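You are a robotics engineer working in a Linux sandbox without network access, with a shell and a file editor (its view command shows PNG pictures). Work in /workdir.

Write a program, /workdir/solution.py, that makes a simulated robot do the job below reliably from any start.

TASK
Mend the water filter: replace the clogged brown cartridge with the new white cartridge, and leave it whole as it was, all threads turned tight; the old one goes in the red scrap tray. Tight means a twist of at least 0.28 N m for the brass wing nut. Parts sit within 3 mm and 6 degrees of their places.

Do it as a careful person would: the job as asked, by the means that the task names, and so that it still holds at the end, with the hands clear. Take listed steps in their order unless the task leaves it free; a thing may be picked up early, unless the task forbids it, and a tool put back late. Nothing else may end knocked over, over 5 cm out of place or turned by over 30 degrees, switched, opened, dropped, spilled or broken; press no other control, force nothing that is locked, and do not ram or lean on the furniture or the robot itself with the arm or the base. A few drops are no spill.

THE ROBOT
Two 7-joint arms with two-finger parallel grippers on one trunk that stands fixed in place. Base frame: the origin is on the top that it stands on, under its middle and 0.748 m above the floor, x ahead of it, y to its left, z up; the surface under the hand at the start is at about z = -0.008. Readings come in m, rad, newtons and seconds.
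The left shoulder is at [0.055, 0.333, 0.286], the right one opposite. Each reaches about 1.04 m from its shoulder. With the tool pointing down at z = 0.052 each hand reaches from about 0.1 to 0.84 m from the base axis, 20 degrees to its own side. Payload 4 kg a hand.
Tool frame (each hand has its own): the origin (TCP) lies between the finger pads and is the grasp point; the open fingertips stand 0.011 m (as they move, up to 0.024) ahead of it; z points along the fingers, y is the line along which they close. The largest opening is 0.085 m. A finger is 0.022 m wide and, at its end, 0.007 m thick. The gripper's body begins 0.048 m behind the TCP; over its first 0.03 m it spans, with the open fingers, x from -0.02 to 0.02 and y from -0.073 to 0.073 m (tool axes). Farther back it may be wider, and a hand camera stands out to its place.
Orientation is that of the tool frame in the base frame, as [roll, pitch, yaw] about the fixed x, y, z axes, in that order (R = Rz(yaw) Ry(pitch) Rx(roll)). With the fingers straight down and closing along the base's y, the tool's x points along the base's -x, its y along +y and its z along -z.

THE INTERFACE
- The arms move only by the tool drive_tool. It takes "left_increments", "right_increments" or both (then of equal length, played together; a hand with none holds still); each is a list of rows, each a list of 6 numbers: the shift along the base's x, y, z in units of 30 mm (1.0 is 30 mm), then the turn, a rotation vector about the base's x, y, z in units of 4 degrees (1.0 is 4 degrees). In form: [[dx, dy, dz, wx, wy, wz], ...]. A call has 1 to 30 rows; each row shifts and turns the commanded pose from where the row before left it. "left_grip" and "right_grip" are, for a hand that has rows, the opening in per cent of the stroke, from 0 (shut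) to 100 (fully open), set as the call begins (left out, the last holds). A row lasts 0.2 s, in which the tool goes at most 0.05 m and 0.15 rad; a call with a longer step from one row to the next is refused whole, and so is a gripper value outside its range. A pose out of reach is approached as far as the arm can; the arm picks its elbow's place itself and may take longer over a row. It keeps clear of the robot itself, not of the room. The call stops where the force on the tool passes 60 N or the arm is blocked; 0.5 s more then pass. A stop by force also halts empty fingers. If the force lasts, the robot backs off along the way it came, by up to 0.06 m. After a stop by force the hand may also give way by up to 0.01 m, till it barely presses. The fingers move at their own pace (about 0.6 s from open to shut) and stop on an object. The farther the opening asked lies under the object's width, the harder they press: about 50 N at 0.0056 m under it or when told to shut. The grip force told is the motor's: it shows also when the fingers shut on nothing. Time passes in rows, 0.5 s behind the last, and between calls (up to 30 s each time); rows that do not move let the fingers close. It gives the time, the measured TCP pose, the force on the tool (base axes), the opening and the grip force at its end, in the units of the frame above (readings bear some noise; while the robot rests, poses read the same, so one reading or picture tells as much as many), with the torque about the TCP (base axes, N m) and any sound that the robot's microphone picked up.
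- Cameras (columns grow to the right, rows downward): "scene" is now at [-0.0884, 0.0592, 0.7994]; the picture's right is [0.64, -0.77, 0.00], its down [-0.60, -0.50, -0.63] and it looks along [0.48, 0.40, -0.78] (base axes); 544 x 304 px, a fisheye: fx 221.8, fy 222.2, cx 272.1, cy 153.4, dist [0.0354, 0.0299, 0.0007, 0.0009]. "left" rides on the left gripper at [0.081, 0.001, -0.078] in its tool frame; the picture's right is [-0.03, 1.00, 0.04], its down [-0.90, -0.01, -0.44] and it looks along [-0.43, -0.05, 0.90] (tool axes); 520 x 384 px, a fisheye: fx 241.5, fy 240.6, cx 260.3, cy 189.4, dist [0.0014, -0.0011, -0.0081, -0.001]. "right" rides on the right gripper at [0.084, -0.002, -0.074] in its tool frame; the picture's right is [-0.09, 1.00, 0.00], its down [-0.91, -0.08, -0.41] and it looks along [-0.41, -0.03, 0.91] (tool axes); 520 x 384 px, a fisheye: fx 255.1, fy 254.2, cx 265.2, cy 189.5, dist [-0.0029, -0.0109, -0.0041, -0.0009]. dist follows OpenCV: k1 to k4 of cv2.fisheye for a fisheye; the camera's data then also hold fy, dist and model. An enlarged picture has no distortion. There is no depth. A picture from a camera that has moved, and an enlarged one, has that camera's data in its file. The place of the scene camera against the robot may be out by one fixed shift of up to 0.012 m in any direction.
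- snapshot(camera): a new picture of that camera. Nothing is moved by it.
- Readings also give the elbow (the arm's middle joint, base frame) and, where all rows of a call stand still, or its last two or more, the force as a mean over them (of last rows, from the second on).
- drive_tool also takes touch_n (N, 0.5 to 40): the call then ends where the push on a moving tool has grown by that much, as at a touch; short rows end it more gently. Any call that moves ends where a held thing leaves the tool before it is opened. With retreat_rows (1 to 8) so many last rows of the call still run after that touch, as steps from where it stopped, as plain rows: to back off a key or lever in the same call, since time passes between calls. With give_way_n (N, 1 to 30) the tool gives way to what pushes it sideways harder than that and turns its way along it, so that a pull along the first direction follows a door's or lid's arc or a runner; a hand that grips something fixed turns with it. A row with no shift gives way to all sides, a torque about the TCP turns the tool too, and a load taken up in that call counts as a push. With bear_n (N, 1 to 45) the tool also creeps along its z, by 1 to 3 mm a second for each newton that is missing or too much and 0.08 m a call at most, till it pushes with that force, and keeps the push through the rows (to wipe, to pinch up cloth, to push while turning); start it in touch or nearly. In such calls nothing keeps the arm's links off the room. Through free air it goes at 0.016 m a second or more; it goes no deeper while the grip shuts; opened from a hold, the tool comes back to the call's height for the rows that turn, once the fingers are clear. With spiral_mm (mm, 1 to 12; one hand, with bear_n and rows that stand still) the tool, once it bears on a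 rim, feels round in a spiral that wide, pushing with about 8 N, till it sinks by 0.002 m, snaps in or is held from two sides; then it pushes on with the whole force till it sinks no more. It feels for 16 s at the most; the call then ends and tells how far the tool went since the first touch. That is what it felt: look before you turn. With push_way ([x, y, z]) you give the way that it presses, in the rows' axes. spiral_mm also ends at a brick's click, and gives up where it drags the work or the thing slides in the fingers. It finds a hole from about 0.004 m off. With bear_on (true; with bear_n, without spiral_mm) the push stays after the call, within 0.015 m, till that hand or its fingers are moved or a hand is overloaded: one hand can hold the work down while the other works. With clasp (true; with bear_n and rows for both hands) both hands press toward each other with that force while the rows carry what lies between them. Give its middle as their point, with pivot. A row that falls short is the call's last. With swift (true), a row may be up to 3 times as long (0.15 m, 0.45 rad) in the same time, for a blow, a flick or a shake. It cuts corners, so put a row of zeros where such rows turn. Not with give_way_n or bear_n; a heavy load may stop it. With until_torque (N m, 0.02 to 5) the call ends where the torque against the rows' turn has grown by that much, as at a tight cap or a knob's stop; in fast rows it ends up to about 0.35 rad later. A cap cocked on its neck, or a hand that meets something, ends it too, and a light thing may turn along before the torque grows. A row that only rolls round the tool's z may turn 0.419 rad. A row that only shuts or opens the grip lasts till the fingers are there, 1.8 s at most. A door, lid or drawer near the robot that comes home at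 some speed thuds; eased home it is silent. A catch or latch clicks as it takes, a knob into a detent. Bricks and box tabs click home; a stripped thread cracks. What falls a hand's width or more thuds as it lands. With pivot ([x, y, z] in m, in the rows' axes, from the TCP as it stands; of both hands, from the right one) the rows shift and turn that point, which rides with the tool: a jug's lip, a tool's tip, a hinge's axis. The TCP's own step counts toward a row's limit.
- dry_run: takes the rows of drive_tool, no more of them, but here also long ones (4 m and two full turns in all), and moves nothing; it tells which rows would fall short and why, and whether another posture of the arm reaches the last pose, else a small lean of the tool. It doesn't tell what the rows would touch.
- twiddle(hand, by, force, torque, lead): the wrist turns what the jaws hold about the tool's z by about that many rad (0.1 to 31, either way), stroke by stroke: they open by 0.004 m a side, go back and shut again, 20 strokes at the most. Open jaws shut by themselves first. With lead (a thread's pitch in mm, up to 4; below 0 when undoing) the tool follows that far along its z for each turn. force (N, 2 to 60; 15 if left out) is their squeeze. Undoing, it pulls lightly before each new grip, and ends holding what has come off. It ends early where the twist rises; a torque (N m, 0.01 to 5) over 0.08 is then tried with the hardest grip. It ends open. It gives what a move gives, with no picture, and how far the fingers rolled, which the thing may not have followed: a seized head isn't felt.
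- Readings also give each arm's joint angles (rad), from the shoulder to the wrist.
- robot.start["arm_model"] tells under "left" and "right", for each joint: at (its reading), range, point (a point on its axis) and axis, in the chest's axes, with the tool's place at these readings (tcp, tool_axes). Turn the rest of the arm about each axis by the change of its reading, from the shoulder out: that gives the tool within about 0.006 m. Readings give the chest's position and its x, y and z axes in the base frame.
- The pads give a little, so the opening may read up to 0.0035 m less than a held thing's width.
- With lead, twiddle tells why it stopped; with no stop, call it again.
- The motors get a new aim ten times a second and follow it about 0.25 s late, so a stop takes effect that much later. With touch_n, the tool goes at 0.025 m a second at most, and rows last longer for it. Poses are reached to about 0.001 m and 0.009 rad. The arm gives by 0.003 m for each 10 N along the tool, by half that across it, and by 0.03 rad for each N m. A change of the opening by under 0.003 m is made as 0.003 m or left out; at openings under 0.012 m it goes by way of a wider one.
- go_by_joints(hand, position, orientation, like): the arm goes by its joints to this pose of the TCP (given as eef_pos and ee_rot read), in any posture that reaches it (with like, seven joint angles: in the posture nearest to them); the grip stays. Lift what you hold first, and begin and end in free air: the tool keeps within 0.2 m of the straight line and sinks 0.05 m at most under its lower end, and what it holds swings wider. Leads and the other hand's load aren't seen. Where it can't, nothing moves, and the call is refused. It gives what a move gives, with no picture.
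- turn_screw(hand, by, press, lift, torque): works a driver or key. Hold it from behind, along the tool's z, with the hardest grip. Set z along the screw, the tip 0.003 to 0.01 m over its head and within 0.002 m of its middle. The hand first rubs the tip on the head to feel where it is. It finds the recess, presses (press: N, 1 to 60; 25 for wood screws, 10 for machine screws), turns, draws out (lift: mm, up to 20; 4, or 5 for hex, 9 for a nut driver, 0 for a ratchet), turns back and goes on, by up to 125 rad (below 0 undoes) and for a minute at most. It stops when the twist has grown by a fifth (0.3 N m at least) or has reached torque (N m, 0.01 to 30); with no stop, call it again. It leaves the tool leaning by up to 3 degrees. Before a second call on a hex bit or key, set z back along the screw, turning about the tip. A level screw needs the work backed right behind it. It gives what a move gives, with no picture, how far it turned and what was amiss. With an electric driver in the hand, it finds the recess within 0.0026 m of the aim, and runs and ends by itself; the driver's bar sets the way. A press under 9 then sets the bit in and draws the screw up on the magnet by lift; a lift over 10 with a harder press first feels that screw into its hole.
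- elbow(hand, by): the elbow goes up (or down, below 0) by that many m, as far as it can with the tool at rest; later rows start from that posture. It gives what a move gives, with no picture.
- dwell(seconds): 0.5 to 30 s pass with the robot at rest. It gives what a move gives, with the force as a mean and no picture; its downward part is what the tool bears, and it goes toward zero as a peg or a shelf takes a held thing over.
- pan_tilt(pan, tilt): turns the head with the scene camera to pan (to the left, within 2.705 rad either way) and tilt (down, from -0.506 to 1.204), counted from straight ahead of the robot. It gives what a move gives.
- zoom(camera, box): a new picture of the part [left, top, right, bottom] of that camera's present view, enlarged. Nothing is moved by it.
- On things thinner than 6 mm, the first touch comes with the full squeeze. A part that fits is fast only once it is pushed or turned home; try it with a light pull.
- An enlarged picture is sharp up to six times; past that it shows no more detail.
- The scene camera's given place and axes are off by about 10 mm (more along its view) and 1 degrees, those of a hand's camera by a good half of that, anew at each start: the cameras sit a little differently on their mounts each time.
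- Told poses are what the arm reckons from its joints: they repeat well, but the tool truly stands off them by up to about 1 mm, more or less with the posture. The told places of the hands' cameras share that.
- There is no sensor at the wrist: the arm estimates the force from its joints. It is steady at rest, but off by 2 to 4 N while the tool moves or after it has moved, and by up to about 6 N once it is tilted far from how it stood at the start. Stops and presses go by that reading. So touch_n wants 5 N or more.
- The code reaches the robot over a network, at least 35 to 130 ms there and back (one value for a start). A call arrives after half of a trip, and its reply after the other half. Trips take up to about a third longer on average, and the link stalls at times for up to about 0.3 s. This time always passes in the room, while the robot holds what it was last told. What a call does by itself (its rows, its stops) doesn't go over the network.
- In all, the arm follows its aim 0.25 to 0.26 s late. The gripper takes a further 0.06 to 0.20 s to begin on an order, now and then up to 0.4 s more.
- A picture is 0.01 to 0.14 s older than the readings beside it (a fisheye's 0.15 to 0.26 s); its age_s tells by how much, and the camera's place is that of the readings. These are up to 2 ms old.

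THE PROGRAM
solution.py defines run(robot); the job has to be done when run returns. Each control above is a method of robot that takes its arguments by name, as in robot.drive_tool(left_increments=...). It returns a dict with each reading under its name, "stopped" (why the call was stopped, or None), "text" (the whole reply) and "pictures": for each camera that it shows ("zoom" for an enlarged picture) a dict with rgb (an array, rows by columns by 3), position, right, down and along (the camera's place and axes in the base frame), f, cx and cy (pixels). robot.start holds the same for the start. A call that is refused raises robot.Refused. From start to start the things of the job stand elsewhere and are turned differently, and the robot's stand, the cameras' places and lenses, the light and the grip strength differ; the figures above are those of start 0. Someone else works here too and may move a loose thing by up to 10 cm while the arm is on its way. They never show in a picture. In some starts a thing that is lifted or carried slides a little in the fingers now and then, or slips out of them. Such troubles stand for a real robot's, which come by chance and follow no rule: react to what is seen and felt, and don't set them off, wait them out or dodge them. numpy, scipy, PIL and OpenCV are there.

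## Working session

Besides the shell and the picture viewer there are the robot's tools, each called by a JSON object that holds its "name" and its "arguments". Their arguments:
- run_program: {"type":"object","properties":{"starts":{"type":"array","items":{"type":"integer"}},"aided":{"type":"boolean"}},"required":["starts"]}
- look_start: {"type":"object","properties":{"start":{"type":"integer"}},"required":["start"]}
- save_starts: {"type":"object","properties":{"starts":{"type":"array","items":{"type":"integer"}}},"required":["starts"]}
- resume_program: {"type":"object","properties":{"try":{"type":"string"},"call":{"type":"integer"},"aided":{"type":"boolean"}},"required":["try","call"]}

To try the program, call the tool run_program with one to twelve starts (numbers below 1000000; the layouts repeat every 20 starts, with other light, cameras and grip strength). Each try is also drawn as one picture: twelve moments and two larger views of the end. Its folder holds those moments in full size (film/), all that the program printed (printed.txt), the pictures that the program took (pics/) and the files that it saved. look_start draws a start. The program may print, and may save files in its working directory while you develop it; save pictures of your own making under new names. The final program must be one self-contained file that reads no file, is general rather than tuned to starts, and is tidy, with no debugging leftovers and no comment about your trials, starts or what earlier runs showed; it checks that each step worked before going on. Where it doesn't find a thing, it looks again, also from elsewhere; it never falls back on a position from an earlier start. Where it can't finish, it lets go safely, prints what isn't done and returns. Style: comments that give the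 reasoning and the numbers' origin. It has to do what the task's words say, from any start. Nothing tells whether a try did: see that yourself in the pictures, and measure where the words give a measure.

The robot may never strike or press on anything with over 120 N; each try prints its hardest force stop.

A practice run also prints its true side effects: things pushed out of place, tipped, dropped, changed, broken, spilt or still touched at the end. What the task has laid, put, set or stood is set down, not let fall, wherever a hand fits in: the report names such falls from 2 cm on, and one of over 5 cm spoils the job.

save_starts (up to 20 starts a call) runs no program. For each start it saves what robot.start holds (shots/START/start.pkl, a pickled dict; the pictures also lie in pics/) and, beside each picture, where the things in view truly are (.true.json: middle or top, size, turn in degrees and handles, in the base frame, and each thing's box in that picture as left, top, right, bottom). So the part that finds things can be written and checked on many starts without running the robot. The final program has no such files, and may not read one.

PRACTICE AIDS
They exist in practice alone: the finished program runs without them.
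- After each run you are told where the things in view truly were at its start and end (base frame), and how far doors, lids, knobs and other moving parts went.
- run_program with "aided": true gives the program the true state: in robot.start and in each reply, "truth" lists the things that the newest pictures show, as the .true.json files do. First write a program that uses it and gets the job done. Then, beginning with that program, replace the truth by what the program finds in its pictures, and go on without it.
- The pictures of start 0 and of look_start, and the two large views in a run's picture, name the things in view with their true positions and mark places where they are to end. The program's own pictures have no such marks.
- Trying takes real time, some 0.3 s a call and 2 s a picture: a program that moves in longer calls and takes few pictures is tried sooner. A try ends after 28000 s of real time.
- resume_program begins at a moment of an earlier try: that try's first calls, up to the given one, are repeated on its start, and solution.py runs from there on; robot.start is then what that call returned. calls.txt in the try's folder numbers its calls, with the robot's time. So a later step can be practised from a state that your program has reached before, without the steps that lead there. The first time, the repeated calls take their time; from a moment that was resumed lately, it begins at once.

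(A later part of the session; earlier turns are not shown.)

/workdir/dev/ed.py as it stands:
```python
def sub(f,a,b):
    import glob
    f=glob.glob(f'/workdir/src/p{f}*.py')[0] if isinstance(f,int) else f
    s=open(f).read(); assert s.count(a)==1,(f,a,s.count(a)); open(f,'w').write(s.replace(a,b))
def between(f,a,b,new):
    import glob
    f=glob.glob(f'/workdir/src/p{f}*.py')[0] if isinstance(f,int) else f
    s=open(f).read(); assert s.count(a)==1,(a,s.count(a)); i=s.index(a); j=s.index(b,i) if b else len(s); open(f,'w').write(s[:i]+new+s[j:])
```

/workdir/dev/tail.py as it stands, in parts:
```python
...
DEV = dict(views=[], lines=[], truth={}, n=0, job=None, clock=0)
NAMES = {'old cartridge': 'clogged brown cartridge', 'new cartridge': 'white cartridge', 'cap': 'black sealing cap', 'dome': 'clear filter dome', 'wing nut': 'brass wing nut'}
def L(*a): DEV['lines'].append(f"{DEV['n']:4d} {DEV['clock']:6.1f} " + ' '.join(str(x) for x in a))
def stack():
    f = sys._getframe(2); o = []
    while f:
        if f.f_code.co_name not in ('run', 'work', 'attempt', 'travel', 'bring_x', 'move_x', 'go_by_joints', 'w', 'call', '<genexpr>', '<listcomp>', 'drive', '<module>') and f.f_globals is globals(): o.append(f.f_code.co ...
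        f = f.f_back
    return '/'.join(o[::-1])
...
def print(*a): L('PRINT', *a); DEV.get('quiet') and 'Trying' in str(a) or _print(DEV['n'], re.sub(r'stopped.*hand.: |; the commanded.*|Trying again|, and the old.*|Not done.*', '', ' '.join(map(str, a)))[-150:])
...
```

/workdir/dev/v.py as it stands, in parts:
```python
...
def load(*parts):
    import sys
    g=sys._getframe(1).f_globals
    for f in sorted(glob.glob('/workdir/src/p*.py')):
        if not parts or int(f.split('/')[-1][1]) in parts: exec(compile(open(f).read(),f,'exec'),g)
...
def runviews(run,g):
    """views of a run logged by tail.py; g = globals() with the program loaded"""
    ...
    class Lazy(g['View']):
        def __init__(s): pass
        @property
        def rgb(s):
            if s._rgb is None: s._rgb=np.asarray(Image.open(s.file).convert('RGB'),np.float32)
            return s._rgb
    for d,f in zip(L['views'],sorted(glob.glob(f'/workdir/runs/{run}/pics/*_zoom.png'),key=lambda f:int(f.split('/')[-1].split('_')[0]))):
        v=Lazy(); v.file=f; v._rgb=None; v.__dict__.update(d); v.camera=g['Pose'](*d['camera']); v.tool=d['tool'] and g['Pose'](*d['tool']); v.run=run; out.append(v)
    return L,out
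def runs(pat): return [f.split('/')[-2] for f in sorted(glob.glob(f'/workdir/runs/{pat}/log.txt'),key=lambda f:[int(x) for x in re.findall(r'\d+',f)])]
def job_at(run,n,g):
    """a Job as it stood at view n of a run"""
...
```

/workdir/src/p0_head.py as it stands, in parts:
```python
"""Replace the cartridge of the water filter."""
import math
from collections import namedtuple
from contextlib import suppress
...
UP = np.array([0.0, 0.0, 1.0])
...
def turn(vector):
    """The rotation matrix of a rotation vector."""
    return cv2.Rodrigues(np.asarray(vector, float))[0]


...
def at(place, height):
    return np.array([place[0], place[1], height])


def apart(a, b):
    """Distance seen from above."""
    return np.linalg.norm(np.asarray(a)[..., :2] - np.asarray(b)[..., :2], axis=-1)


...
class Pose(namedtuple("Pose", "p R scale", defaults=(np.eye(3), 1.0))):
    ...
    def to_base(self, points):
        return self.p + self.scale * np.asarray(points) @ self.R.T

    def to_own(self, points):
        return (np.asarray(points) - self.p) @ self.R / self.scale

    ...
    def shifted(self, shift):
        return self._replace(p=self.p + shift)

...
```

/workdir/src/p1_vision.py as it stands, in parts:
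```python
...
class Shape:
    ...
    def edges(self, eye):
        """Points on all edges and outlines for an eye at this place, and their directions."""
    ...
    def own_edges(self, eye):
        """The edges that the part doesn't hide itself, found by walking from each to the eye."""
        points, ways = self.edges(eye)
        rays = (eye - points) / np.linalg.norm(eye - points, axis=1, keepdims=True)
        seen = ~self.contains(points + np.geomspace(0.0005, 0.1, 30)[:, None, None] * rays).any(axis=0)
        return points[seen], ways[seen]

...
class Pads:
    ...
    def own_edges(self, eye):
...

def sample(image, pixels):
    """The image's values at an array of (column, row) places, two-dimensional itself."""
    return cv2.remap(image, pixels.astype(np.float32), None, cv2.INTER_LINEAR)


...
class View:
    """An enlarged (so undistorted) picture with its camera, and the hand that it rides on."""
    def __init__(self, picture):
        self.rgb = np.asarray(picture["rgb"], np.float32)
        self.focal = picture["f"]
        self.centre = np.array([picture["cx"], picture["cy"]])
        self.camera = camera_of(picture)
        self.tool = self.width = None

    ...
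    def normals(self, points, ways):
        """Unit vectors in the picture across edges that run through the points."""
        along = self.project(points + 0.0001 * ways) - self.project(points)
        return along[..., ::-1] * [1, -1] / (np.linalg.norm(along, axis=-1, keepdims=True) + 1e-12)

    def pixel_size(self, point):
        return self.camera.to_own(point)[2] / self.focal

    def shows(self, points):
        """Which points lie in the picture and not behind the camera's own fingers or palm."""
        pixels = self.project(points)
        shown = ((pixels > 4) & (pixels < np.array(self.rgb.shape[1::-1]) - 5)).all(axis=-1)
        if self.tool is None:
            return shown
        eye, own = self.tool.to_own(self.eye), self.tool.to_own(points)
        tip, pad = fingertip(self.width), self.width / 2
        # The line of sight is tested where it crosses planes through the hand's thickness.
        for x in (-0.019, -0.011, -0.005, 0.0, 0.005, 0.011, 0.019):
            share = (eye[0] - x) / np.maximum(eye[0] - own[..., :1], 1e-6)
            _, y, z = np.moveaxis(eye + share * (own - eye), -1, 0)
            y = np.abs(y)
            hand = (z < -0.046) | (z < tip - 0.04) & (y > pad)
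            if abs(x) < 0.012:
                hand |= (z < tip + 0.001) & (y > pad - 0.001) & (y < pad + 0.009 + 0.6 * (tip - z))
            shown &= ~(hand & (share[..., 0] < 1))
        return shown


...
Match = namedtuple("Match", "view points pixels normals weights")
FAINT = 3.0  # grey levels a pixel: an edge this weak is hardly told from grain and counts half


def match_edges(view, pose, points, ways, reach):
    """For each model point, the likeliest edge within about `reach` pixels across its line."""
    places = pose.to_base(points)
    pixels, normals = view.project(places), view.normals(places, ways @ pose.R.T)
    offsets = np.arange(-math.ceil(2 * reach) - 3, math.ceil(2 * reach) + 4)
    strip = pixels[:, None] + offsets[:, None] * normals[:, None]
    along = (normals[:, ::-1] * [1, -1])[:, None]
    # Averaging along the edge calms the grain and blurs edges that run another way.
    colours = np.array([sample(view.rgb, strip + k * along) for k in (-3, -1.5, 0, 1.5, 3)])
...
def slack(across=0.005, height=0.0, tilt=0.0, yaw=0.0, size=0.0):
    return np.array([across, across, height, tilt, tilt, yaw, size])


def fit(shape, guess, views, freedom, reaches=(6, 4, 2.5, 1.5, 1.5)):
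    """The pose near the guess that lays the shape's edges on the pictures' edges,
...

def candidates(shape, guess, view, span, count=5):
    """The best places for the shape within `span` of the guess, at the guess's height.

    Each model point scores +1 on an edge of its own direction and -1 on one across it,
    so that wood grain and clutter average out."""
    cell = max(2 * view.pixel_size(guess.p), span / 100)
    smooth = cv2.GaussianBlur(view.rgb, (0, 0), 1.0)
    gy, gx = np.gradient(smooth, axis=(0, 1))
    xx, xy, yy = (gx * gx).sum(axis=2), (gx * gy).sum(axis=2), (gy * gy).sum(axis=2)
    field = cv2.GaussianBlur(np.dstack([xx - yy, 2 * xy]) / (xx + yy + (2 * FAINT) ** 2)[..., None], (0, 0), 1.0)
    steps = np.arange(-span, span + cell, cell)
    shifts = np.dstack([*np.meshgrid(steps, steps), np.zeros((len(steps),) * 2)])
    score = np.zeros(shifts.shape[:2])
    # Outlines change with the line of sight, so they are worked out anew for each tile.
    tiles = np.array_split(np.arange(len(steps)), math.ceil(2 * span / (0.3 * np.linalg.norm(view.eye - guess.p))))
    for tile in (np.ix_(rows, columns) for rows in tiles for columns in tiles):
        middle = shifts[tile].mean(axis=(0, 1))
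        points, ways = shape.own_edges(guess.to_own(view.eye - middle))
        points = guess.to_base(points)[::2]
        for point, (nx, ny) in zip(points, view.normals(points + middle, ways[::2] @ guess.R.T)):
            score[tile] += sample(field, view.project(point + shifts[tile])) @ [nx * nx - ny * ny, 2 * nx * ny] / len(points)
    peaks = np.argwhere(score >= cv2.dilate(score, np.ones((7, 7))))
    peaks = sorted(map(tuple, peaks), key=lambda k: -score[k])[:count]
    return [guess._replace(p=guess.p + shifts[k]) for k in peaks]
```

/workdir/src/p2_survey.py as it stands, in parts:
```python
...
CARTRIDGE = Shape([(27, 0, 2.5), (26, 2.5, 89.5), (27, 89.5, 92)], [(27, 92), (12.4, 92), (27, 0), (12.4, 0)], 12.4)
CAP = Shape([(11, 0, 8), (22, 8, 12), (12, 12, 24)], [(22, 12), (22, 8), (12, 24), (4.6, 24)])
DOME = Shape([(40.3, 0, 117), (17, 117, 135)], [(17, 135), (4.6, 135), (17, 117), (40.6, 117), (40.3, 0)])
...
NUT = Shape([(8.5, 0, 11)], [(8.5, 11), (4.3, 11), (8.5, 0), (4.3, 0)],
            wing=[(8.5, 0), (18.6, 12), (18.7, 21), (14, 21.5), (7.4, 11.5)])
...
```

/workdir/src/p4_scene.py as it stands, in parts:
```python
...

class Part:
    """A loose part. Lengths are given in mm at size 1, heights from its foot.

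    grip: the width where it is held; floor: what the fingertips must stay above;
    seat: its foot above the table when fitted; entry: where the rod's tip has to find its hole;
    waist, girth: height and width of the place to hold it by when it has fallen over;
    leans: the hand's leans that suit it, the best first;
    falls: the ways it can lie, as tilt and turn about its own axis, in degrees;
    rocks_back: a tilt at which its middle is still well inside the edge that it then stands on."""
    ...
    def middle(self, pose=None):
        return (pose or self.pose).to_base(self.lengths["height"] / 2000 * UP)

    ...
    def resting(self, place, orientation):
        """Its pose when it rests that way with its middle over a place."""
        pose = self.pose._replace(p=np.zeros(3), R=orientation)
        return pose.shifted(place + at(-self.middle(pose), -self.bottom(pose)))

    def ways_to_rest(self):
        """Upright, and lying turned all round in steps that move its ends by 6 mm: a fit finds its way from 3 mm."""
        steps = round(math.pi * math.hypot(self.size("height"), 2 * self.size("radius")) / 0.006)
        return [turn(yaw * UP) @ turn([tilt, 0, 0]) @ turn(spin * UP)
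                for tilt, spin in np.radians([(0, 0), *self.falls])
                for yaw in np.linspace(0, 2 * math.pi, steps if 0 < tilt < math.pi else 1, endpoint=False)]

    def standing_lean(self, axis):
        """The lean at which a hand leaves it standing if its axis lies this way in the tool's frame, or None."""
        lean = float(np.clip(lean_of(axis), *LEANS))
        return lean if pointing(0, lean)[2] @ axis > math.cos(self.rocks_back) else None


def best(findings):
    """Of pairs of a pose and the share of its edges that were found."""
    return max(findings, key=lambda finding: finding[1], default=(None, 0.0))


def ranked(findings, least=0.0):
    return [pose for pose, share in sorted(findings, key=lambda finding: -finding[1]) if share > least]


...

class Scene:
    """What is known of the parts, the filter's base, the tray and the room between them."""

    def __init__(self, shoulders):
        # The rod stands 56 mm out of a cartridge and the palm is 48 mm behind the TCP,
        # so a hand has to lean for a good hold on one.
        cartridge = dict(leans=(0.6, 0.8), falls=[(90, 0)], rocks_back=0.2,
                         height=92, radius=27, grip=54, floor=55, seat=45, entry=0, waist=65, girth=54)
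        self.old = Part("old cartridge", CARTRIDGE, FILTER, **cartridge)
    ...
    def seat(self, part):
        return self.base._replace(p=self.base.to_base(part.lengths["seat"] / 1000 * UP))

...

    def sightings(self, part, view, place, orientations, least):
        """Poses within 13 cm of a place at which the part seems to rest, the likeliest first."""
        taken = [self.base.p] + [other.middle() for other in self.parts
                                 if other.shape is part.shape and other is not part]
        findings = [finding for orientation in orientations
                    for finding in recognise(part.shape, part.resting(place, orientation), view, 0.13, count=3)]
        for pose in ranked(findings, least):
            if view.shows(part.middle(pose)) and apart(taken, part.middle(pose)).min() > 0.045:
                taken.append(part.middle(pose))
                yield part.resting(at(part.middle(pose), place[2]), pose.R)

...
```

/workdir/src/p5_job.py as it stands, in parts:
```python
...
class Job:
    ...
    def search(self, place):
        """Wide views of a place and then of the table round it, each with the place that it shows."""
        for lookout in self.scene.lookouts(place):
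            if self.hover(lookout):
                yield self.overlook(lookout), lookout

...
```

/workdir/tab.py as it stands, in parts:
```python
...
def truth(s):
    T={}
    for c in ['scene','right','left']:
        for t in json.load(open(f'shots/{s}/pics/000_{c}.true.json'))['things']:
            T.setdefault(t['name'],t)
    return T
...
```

View /workdir/pics/m.png

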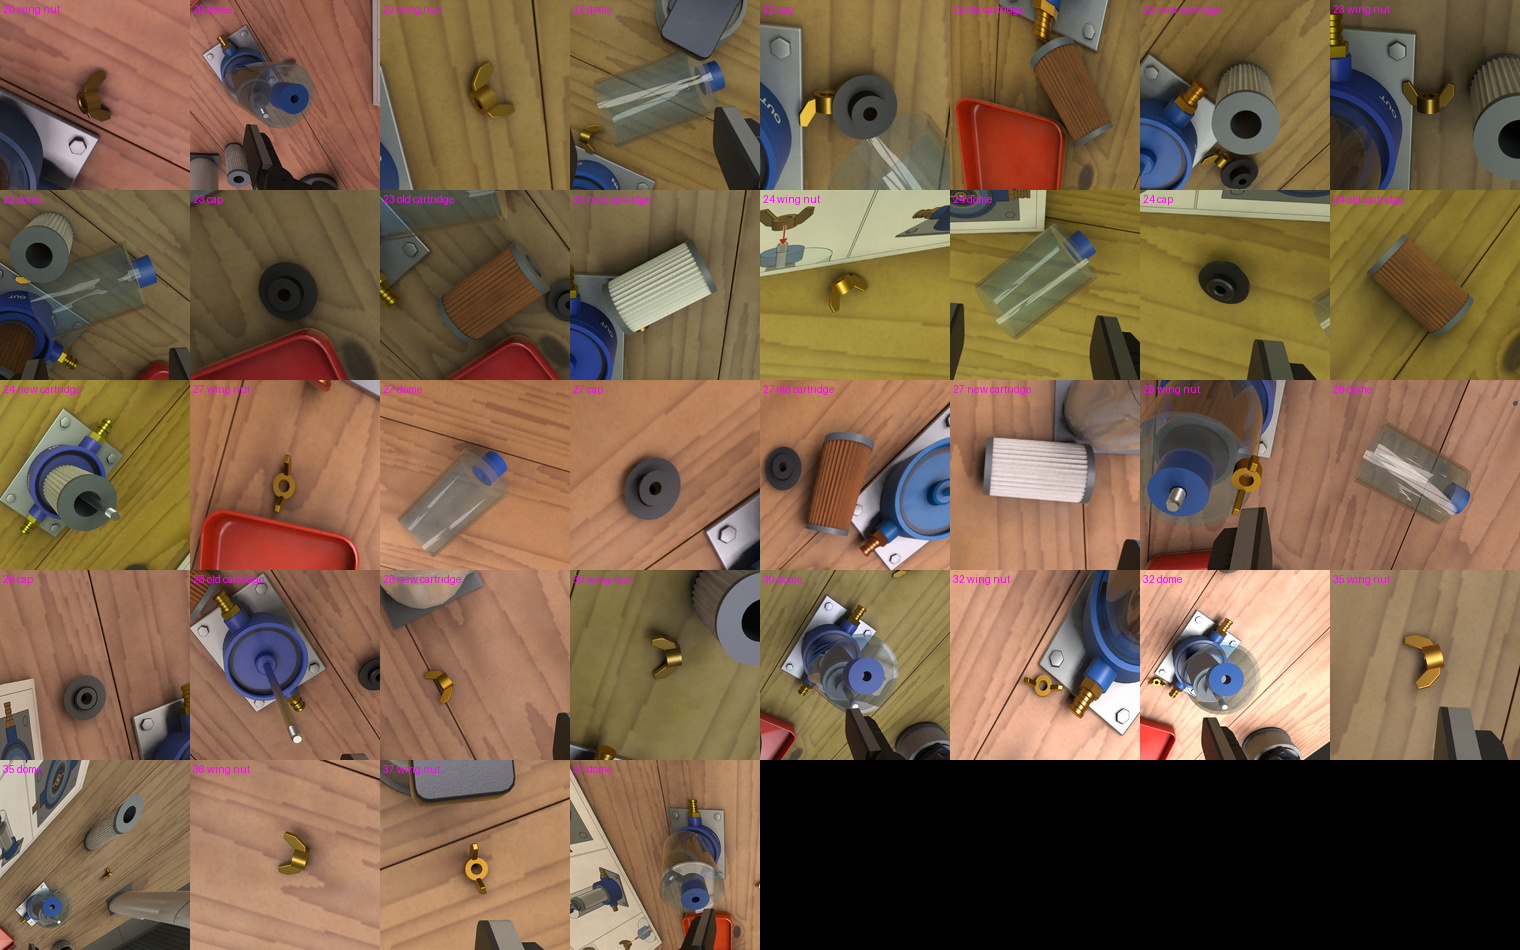

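```bash
cd /workdir/dev && cat > cases.py <<'E'
from v import *
import time,sys,copy
load()
NAMES = {'old cartridge': 'clogged brown cartridge', 'new cartridge': 'white cartridge', 'cap': 'black sealing cap', 'dome': 'clear filter dome', 'wing nut': 'brass wing nut'}
def cases(pat=''):
    for run in runs('021*'):
        L,vs=runviews(run,globals()); cs={}
        for v in vs:
            if hasattr(v,'case'): cs.setdefault(v.case,[]).append(v)
        for k,c in cs.items():
            tag=run[-2:]+' '+k
            if len(c)<2 or not re.search(pat,tag): continue
            j,s,v,_=job_at(run,c[0].n,globals()); part=[p for p in s.parts if p.name==k][0]
            yield tag,j,s,part,c[0],c[1:],c[-1].truth[NAMES[k]],c[1].place
    for run,n,m in (('020_start6',184,[.719,.106,.038]),('020_start6',233,[.717,.062,.038]),('020_start13',190,[.362,.184,.111])):
        tag=f'{run[9:]}n{n} dome'
        if not re.search(pat,tag): continue
        j,s,v,vs=job_at(run,n,globals()); k=vs.index(v)
        yield tag,j,s,s.dome,None,vs[k-1:k+1],v.truth[NAMES['dome']],np.array(m)
E
cat > tumble.py <<'E'
from cases import *
def reduced(view,point,cell):
    k=min(view.pixel_size(point)/cell,1); v=View.__new__(View)
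    n=round(view.rgb.shape[0]*k); k=n/view.rgb.shape[0]
    v.rgb=cv2.resize(view.rgb,(n,n),interpolation=cv2.INTER_AREA); v.focal=view.focal*k; v.centre=(view.centre+.5)*k-.5; v.camera,v.tool,v.width=view.camera,view.tool,view.width
    return v
def grain(view,blur):
    smooth = cv2.GaussianBlur(view.rgb, (0, 0), 1.0)
    gy, gx = np.gradient(smooth, axis=(0, 1))
    xx, xy, yy = (gx * gx).sum(axis=2), (gx * gy).sum(axis=2), (gy * gy).sum(axis=2)
    return cv2.GaussianBlur(np.dstack([xx - yy, 2 * xy]) / (xx + yy + (2 * FAINT) ** 2)[..., None], (0, 0), blur)
def likeness(shape,pose,view,field,shifts):
    pts,ways=shape.own_edges(pose.to_own(view.eye)); pts=pose.to_base(pts[::3]); nx,ny=view.normals(pts,ways[::3]@pose.R.T).T
    own=(view.camera.to_own(pts)[:,None]+shifts@view.camera.R).astype(np.float32)
    px=own[...,:2]/own[...,2:]*np.float32(view.focal)+view.centre.astype(np.float32)
    return np.einsum('psk,kp->s',sample(field,px),np.float32([nx*nx-ny*ny,2*nx*ny]))/len(pts)
def sphere(step):
    return [turn(y*UP)@turn([t,0,0]) for t in np.linspace(0,math.pi,round(math.pi/step)+1) for y in np.linspace(0,2*math.pi,max(round(2*math.pi*math.sin(t)/step),1),endpoint=False)]
def tumbled(part,m,views,N=40,step=.175,top=12):
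    size=math.hypot(part.size('height'),2*part.size('radius')); cell=size/N
    small=[reduced(v,m,cell/2) for v in views]; fields=[grain(v,1.0) for v in small]
    st=np.arange(-8,9)*cell; shifts=np.stack(np.meshgrid(st,st,st),-1).reshape(-1,3); F=[]
    for R in (part.ways_to_rest()+[turn(y*UP) for y in np.arange(0,math.pi,step)] if part.shape is NUT else sphere(step)):
        pose=part.pose._replace(R=R); pose=pose.shifted(m-part.middle(pose))
        sc=sum(likeness(part.shape,pose,v,f,shifts) for v,f in zip(small,fields))
        F.append((pose.shifted(shifts[sc.argmax()]),sc.max()))
    fr=slack(.01,.01,.15,.15)
    G=[fit(part.shape,fit(part.shape,p,small,fr,(4,3,2,1.5))[0],views,fr) for p in ranked(F)[:top]]
    return best(G),int(np.argmax([g[1]>best(G)[1]-.05 for g in G]))
if __name__=='__main__':
  for tag,j,s,part,wide,views,t,m in cases(sys.argv[1]):
    t0=time.time(); (p,sh),k=tumbled(part,m,views)
    print(tag.ljust(18),len(views),'share %.2f rank %d'%(sh,k),'err',np.round((part.middle(p)-t['centre'])*1000),'tilt',round(math.degrees(p.tilt)),t['tilt'],'%.0fs'%(time.time()-t0),flush=True)
E
(OMP_NUM_THREADS=1 python tumble.py 'dome|cap' > /tmp/a.txt 2>&1 & OMP_NUM_THREADS=1 python tumble.py 'nut|cartr' > /tmp/b.txt 2>&1; wait); cat /tmp/a.txt /tmp/b.txt
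```

```text
20 dome            2 share 0.82 rank 0 err [-1. -1.  1.] tilt 21 20 7s
22 dome            2 share 0.57 rank 0 err [-1. -1. -1.] tilt 90 90 8s
22 cap             2 share 0.68 rank 1 err [ 1. -1. -3.] tilt 162 18 7s
23 dome            2 share 0.64 rank 0 err [-0. -0.  0.] tilt 93 93 8s
23 cap             2 share 0.71 rank 0 err [ 1. -0. -0.] tilt 0 0 7s
24 dome            2 share 0.62 rank 0 err [-0. -1.  1.] tilt 90 90 8s
24 cap             2 share 0.55 rank 1 err [ 1. -1.  1.] tilt 131 132 7s
27 dome            2 share 0.66 rank 1 err [-0. -0. -1.] tilt 90 90 8s
27 cap             2 share 0.65 rank 0 err [-1. -0. -5.] tilt 179 0 6s
28 dome            2 share 0.71 rank 1 err [-0. -1. -1.] tilt 90 90 8s
28 cap             2 share 0.59 rank 0 err [ 3.  6. -3.] tilt 171 159 6s
30 dome            2 share 0.84 rank 0 err [ 0. -1. -2.] tilt 20 21 8s
32 dome            2 share 0.78 rank 0 err [0. 2. 1.] tilt 22 21 8s
35 dome            2 share 0.81 rank 1 err [-1.  1.  1.] tilt 22 21 7s
37 dome            2 share 0.70 rank 1 err [ 1. -0. -1.] tilt 21 20 7s
6n184 dome         2 share 0.30 rank 1 err [ -6.  14. -46.] tilt 135 110 7s
6n233 dome         2 share 0.48 rank 0 err [-1. -1.  0.] tilt 109 110 7s
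13n190 dome        2 share 0.83 rank 0 err [-0. -1.  1.] tilt 21 20 7s
20 wing nut        2 share 0.53 rank 0 err [-2. -0.  0.] tilt 120 121 2s
22 wing nut        2 share 0.51 rank 0 err [-1. -1. -0.] tilt 121 121 2s
22 old cartridge   2 share 0.51 rank 0 err [-0. -0.  0.] tilt 90 90 7s
22 new cartridge   2 share 0.73 rank 1 err [-1. -1. -0.] tilt 180 0 7s
23 wing nut        2 share 0.69 rank 0 err [ 1. -1. -0.] tilt 90 90 2s
23 old cartridge   2 share 0.55 rank 0 err [ 0. -1. -2.] tilt 90 90 7s
23 new cartridge   2 share 0.53 rank 5 err [ 0.  0. -5.] tilt 87 93 7s
24 wing nut        2 share 0.54 rank 0 err [ 0. -1.  2.] tilt 85 90 2s
24 old cartridge   2 share 0.55 rank 1 err [ 1. -1.  1.] tilt 90 90 7s
24 new cartridge   2 share 0.68 rank 0 err [ 1. -1.  0.] tilt 179 0 7s
27 wing nut        2 share 0.67 rank 0 err [-1. -0. -0.] tilt 1 0 2s
27 old cartridge   2 share 0.51 rank 0 err [ -5.  -0. -15.] tilt 90 90 8s
27 new cartridge   2 share 0.62 rank 0 err [ -0.  -1. -22.] tilt 90 90 7s
28 wing nut        2 share 0.79 rank 0 err [-1.  0. -0.] tilt 1 0 2s
28 old cartridge   2 share 0.27 rank 2 err [24.  4.  8.] tilt 160 0 7s
28 new cartridge   2 share 0.42 rank 0 err [ 14. -15. -40.] tilt 106 0 7s
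30 wing nut        2 share 0.67 rank 0 err [ 1. -2. -2.] tilt 91 90 2s
32 wing nut        2 share 0.81 rank 0 err [ 0.  2. -0.] tilt 1 0 2s
35 wing nut        2 share 0.57 rank 0 err [-1.  1.  3.] tilt 90 90 2s
36 wing nut        2 share 0.69 rank 0 err [-0.  2. -1.] tilt 90 90 2s
37 wing nut        2 share 0.82 rank 0 err [ 0.  1. -0.] tilt 1 0 2s
```

```bash
cd /workdir/dev && python - <<'E'
from ed import *
sub(0,'import math\n','import copy\nimport math\n')
sub(2,"[(22, 12), (22, 8), (12, 24), (4.6, 24)])","[(22, 12), (22, 8), (12, 24), (4.6, 24), (11, 0), (4.6, 0)])")
between(1,'def candidates(',None,'''def likeness(shape, pose, view, shifts):
    """A score for each of a grid of small shifts of the pose. A model point counts +1 on an edge
    of its own direction and -1 on one across it, so that wood grain and clutter average out."""
    points, ways = (array[::2] for array in shape.own_edges(pose.to_own(view.eye)))
    points = pose.to_base(points)
    x, y, z = np.moveaxis(shifts @ view.camera.R, -1, 0).astype(np.float32)
    score = np.zeros(x.shape)
    for (px, py, pz), (nx, ny) in zip(view.camera.to_own(points).tolist(), view.normals(points, ways @ pose.R.T)):
        zoom = float(view.focal) / np.maximum(z + pz, 0.001)
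        columns, rows = (x + px) * zoom + float(view.centre[0]), (y + py) * zoom + float(view.centre[1])
        score += cv2.remap(view.edges, columns, rows, cv2.INTER_LINEAR) @ np.float32([nx * nx - ny * ny, 2 * nx * ny])
    return score / len(points)


def candidates(shape, guess, view, span, count=5):
    """The best places for the shape within `span` of the guess, at the guess's height."""
    cell = max(2 * view.pixel_size(guess.p), span / 100)
    steps = np.arange(-span, span + cell, cell)
    shifts = np.dstack([*np.meshgrid(steps, steps), np.zeros((len(steps),) * 2)])
    score = np.zeros(shifts.shape[:2])
    # Outlines change with the line of sight, so they are worked out anew for each tile.
    tiles = np.array_split(np.arange(len(steps)), math.ceil(2 * span / (0.3 * np.linalg.norm(view.eye - guess.p))))
    for tile in (np.ix_(rows, columns) for rows in tiles for columns in tiles):
        middle = shifts[tile].mean(axis=(0, 1))
        score[tile] = likeness(shape, guess.shifted(middle), view, shifts[tile] - middle)
    peaks = np.argwhere(score >= cv2.dilate(score, np.ones((7, 7))))
    return [guess.shifted(shifts[k]) for k in sorted(map(tuple, peaks), key=lambda k: -score[k])[:count]]


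''')
sub(1,'''        self.rgb = np.asarray(picture["rgb"], np.float32)
''','''        self.rgb = np.asarray(picture["rgb"], np.float32)
        self.edges = edge_directions(self.rgb)
''')
sub(1,'''    def shows(self, points):''','''    def reduced(self, point, pixel_size):
        """The same view with pixels that are this large at a point, or as they are if they are larger."""
        small, factor = copy.copy(self), min(self.pixel_size(point) / pixel_size, 1.0)
        small.rgb = cv2.resize(self.rgb, None, fx=factor, fy=factor, interpolation=cv2.INTER_AREA)
        small.edges = edge_directions(small.rgb)
        small.focal, small.centre = factor * self.focal, factor * (self.centre + 0.5) - 0.5
        return small

    def shows(self, points):''')
sub(1,"FAINT = 3.0  # grey levels a pixel: an edge this weak is hardly told from grain and counts half\n","")
sub(1,'''def sample(image''','''FAINT = 3.0  # grey levels a pixel: an edge this weak is hardly told from grain and counts half


def edge_directions(rgb):
    """For each pixel, cosine and sine of twice the angle across the edge there; both are 0 where there is none."""
    gy, gx = np.gradient(cv2.GaussianBlur(rgb, (0, 0), 1.0), axis=(0, 1))
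    xx, xy, yy = (gx * gx).sum(axis=2), (gx * gy).sum(axis=2), (gy * gy).sum(axis=2)
    return cv2.GaussianBlur(np.dstack([xx - yy, 2 * xy]) / (xx + yy + (2 * FAINT) ** 2)[..., None], (0, 0), 1.0)


def sample(image''')
sub('v.py',"            return s._rgb\n","            return s._rgb\n        @rgb.setter\n        def rgb(s,x): s._rgb=x\n        @__import__('functools').cached_property\n        def edges(s): return g['edge_directions'](s.rgb)\n")
between(4,'    def ways_to_rest','    def standing_lean','''    def ways_to_rest(self):
        """Upright, and lying turned all round in steps that move its ends by 6 mm: a fit finds its way from 3 mm."""
        return orientations(np.radians([(0, 0), *self.falls]), 0.012 / self.diagonal)

''')
sub(4,'''    @property
    def fallen(self):''','''    @property
    def diagonal(self):
        return math.hypot(self.size("height"), 2 * self.size("radius"))

    @property
    def fallen(self):''')
sub(4,'''class Part:''','''def orientations(attitudes, step):
    """For pairs of a tilt and a turn about the own axis: orientations tilted to all sides, `step` rad apart."""
    return [turn(yaw * UP) @ turn([tilt, 0, 0]) @ turn(spin * UP) for tilt, spin in attitudes
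            for yaw in np.arange(0, 2 * math.pi, step / max(math.sin(tilt), 0.001))]


class Part:''')
sub(4,'''class Scene:''','''def locate(part, middle, views, span):
    """The part's pose, any way up, within `span` of a point, and the share of its edges found in the poorer view.

    All poses are first scored on a grid, in pictures so coarse that the steps of that grid don't matter."""
    steps = np.linspace(-span, span, 17)
    shifts = np.stack(np.meshgrid(steps, steps, steps), axis=-1).reshape(len(steps), -1, 3)
    coarse = [view.reduced(middle, span / 16) for view in views]
    angles = range(0, 181, 10)
    attitudes = [(0, angle) for angle in angles] + part.falls if part.shape is NUT else [(angle, 0) for angle in angles]
    scored = []
    for orientation in orientations(np.radians(attitudes), math.radians(10)):
        pose = part.pose._replace(R=orientation)
        pose = pose.shifted(middle - part.middle(pose))
        score = sum(likeness(part.shape, pose, view, shifts) for view in coarse)
        scored.append((pose.shifted(shifts.reshape(-1, 3)[score.argmax()]), score.max()))
    findings, freedom = [], slack(0.01, 0.01, 0.15, 0.15)
    for pose in ranked(scored)[:16]:
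        for pictures in (coarse, views):
            pose, _ = fit(part.shape, pose, pictures, freedom)
        # Two views disagree by about 1 mm at this distance, so each may shift the part by that much.
        findings.append((pose, min(fit(part.shape, pose, [view], slack(0.001, 0.001, 0.03, 0.03))[1] for view in views)))
    return best(findings)


class Scene:''')
sub(4,"def sightings(self, part, view, place, orientations, least)","def sightings(self, part, view, place, ways, least)")
sub(4,"for orientation in orientations\n","for way in ways\n")
sub(4,"part.resting(place, orientation), view","part.resting(place, way), view")
E
cat > tumble.py <<'E'
from cases import *
for tag,j,s,part,wide,views,t,m in cases(sys.argv[1]):
    t0=time.time(); p,sh=locate(part,m,views,part.diagonal/5)
    o=f"{tag:17s} {sh:.2f} {[round(fit(part.shape,p,[v],slack(.001,.001,.03,.03))[1],2) for v in views]} err {np.round((part.middle(p)-t['centre'])*1000).astype(int)} tilt {round(math.degrees(p.tilt))}/{t['tilt']} {time.time()-t0:.0f}s"
    if wide is not None:
        t0=time.time(); d=np.abs(np.subtract(t['centre'],wide.place)[:2]).max()
        S=list(s.sightings(part,wide,at(wide.place,s.table),part.ways_to_rest(),.45))
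        o+=f" | {'IN ' if d<.13 else 'out'} "+' '.join(('*' if apart(part.middle(q),t['centre'])<.02 else '')+'%.2f'%fit(part.shape,q,[wide],slack(.002,.002))[1] for q in S[:5])+f' {time.time()-t0:.0f}s'
    if tag=='28 wing nut':
        p,sh=locate(part,part.middle(s.seat(part)),views,.04); print(sh,part.middle(p)-t['centre'])
    print(o,flush=True)
E
export OMP_NUM_THREADS=1 OPENBLAS_NUM_THREADS=1; (python tumble.py 'dome|cap' > /tmp/a.txt 2>&1 & python tumble.py 'nut|cartr' > /tmp/b.txt 2>&1; wait); cat /tmp/a.txt /tmp/b.txt
```

```text
20 dome           0.83 [0.83, 0.85] err [-1 -1  1] tilt 21/20 5s | IN   5s
22 dome           0.62 [0.62, 0.62] err [-1 -1 -1] tilt 90/90 6s | IN  *0.57 6s
22 cap            0.76 [0.76, 0.78] err [ 0 -1 -1] tilt 18/18 5s | IN  *0.58 2s
23 dome           0.68 [0.68, 0.69] err [ 0 -1  0] tilt 93/93 5s | IN  *0.55 6s
23 cap            0.77 [0.89, 0.77] err [1 0 0] tilt 0/0 5s | IN  *0.78 1s
24 dome           0.72 [0.78, 0.72] err [ 0 -1  0] tilt 90/90 5s | out  5s
24 cap            0.47 [0.56, 0.47] err [ 1 -1  0] tilt 137/132 5s | IN  *0.71 1s
27 dome           0.73 [0.77, 0.73] err [ 0  0 -1] tilt 90/90 5s | out 0.53 6s
27 cap            0.73 [0.8, 0.73] err [-1  0 -1] tilt 0/0 5s | IN  *0.81 2s
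28 dome           0.79 [0.82, 0.79] err [ 0 -1 -1] tilt 90/90 6s | out  5s
28 cap            0.85 [0.86, 0.85] err [ 3  6 -1] tilt 4/159 5s | out  1s
30 dome           0.84 [0.87, 0.84] err [ 0 -1 -2] tilt 20/21 5s | IN   5s
32 dome           0.88 [0.89, 0.88] err [0 0 0] tilt 20/21 5s | IN  0.50 5s
35 dome           0.85 [0.88, 0.85] err [-1  0  1] tilt 22/21 5s | IN   5s
37 dome           0.88 [0.88, 0.9] err [-1  0 -1] tilt 19/20 6s | IN  0.48 6s
6n184 dome        0.33 [0.38, 0.33] err [ -5  16 -45] tilt 134/110 5s
6n233 dome        0.79 [0.86, 0.79] err [-2 -1  1] tilt 110/110 5s
13n190 dome       0.87 [0.87, 0.88] err [ 0 -1  1] tilt 21/20 5s
20 wing nut       0.62 [0.62, 0.62] err [-2  0  0] tilt 120/121 3s | out *0.56 0.48 0.49 0.45 5s
22 wing nut       0.56 [0.56, 0.6] err [-1 -1  0] tilt 121/121 3s | IN  *0.69 0.47 6s
22 old cartridge  0.74 [0.79, 0.74] err [ 1 -2 -2] tilt 95/90 5s | IN  0.84 *0.78 3s
22 new cartridge  0.77 [0.81, 0.77] err [-1 -1  0] tilt 0/0 5s | IN  *0.87 0.72 0.51 0.47 4s
23 wing nut       0.67 [0.72, 0.67] err [ 1 -1  0] tilt 90/90 3s | IN  *0.70 5s
23 old cartridge  0.70 [0.75, 0.7] err [ 0 -1 -2] tilt 90/90 5s | IN  *0.86 0.48 0.41 0.46 3s
23 new cartridge  0.64 [0.79, 0.64] err [0 0 0] tilt 89/93 5s | IN  *0.78 0.62 0.48 3s
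24 wing nut       0.55 [0.55, 0.62] err [ 0 -1  3] tilt 84/90 3s | out 0.55 0.51 0.50 5s
24 old cartridge  0.74 [0.75, 0.74] err [ 3 -2  3] tilt 95/90 5s | out 0.50 0.41 0.46 0.44 3s
24 new cartridge  0.70 [0.71, 0.7] err [1 0 0] tilt 179/0 5s | IN   3s
27 wing nut       0.75 [0.85, 0.75] err [-1  0  0] tilt 1/0 3s | out  6s
27 old cartridge  0.62 [0.8, 0.62] err [ -5   0 -15] tilt 90/90 5s | IN  *0.68 0.53 4s
27 new cartridge  0.71 [0.79, 0.71] err [  0  -1 -23] tilt 90/90 5s | out 0.65 0.47 4s
0.2486078143119812 [0.0209 0.0161 0.0128]
28 wing nut       0.78 [0.91, 0.78] err [-1  0  0] tilt 1/0 3s | IN  0.59 5s
28 old cartridge  0.23 [0.25, 0.23] err [ 11  16 -13] tilt 158/0 5s | IN  0.86 0.49 0.51 3s
28 new cartridge  0.25 [0.62, 0.25] err [ 15 -19 -43] tilt 85/0 5s | IN  0.90 0.62 0.50 0.51 0.49 3s
30 wing nut       0.61 [0.68, 0.61] err [ 1 -2 -2] tilt 91/90 3s | out 0.49 5s
32 wing nut       0.84 [0.86, 0.84] err [0 2 0] tilt 1/0 3s | IN  *0.72 0.51 0.47 0.45 5s
35 wing nut       0.73 [0.73, 0.73] err [-1  1  3] tilt 90/90 3s | out 0.50 5s
36 wing nut       0.70 [0.7, 0.7] err [ 0  1 -1] tilt 86/90 3s | IN  *0.76 0.54 5s
37 wing nut       0.83 [0.83, 0.86] err [0 1 0] tilt 1/0 3s | out 0.49 0.49 0.44 5s
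```

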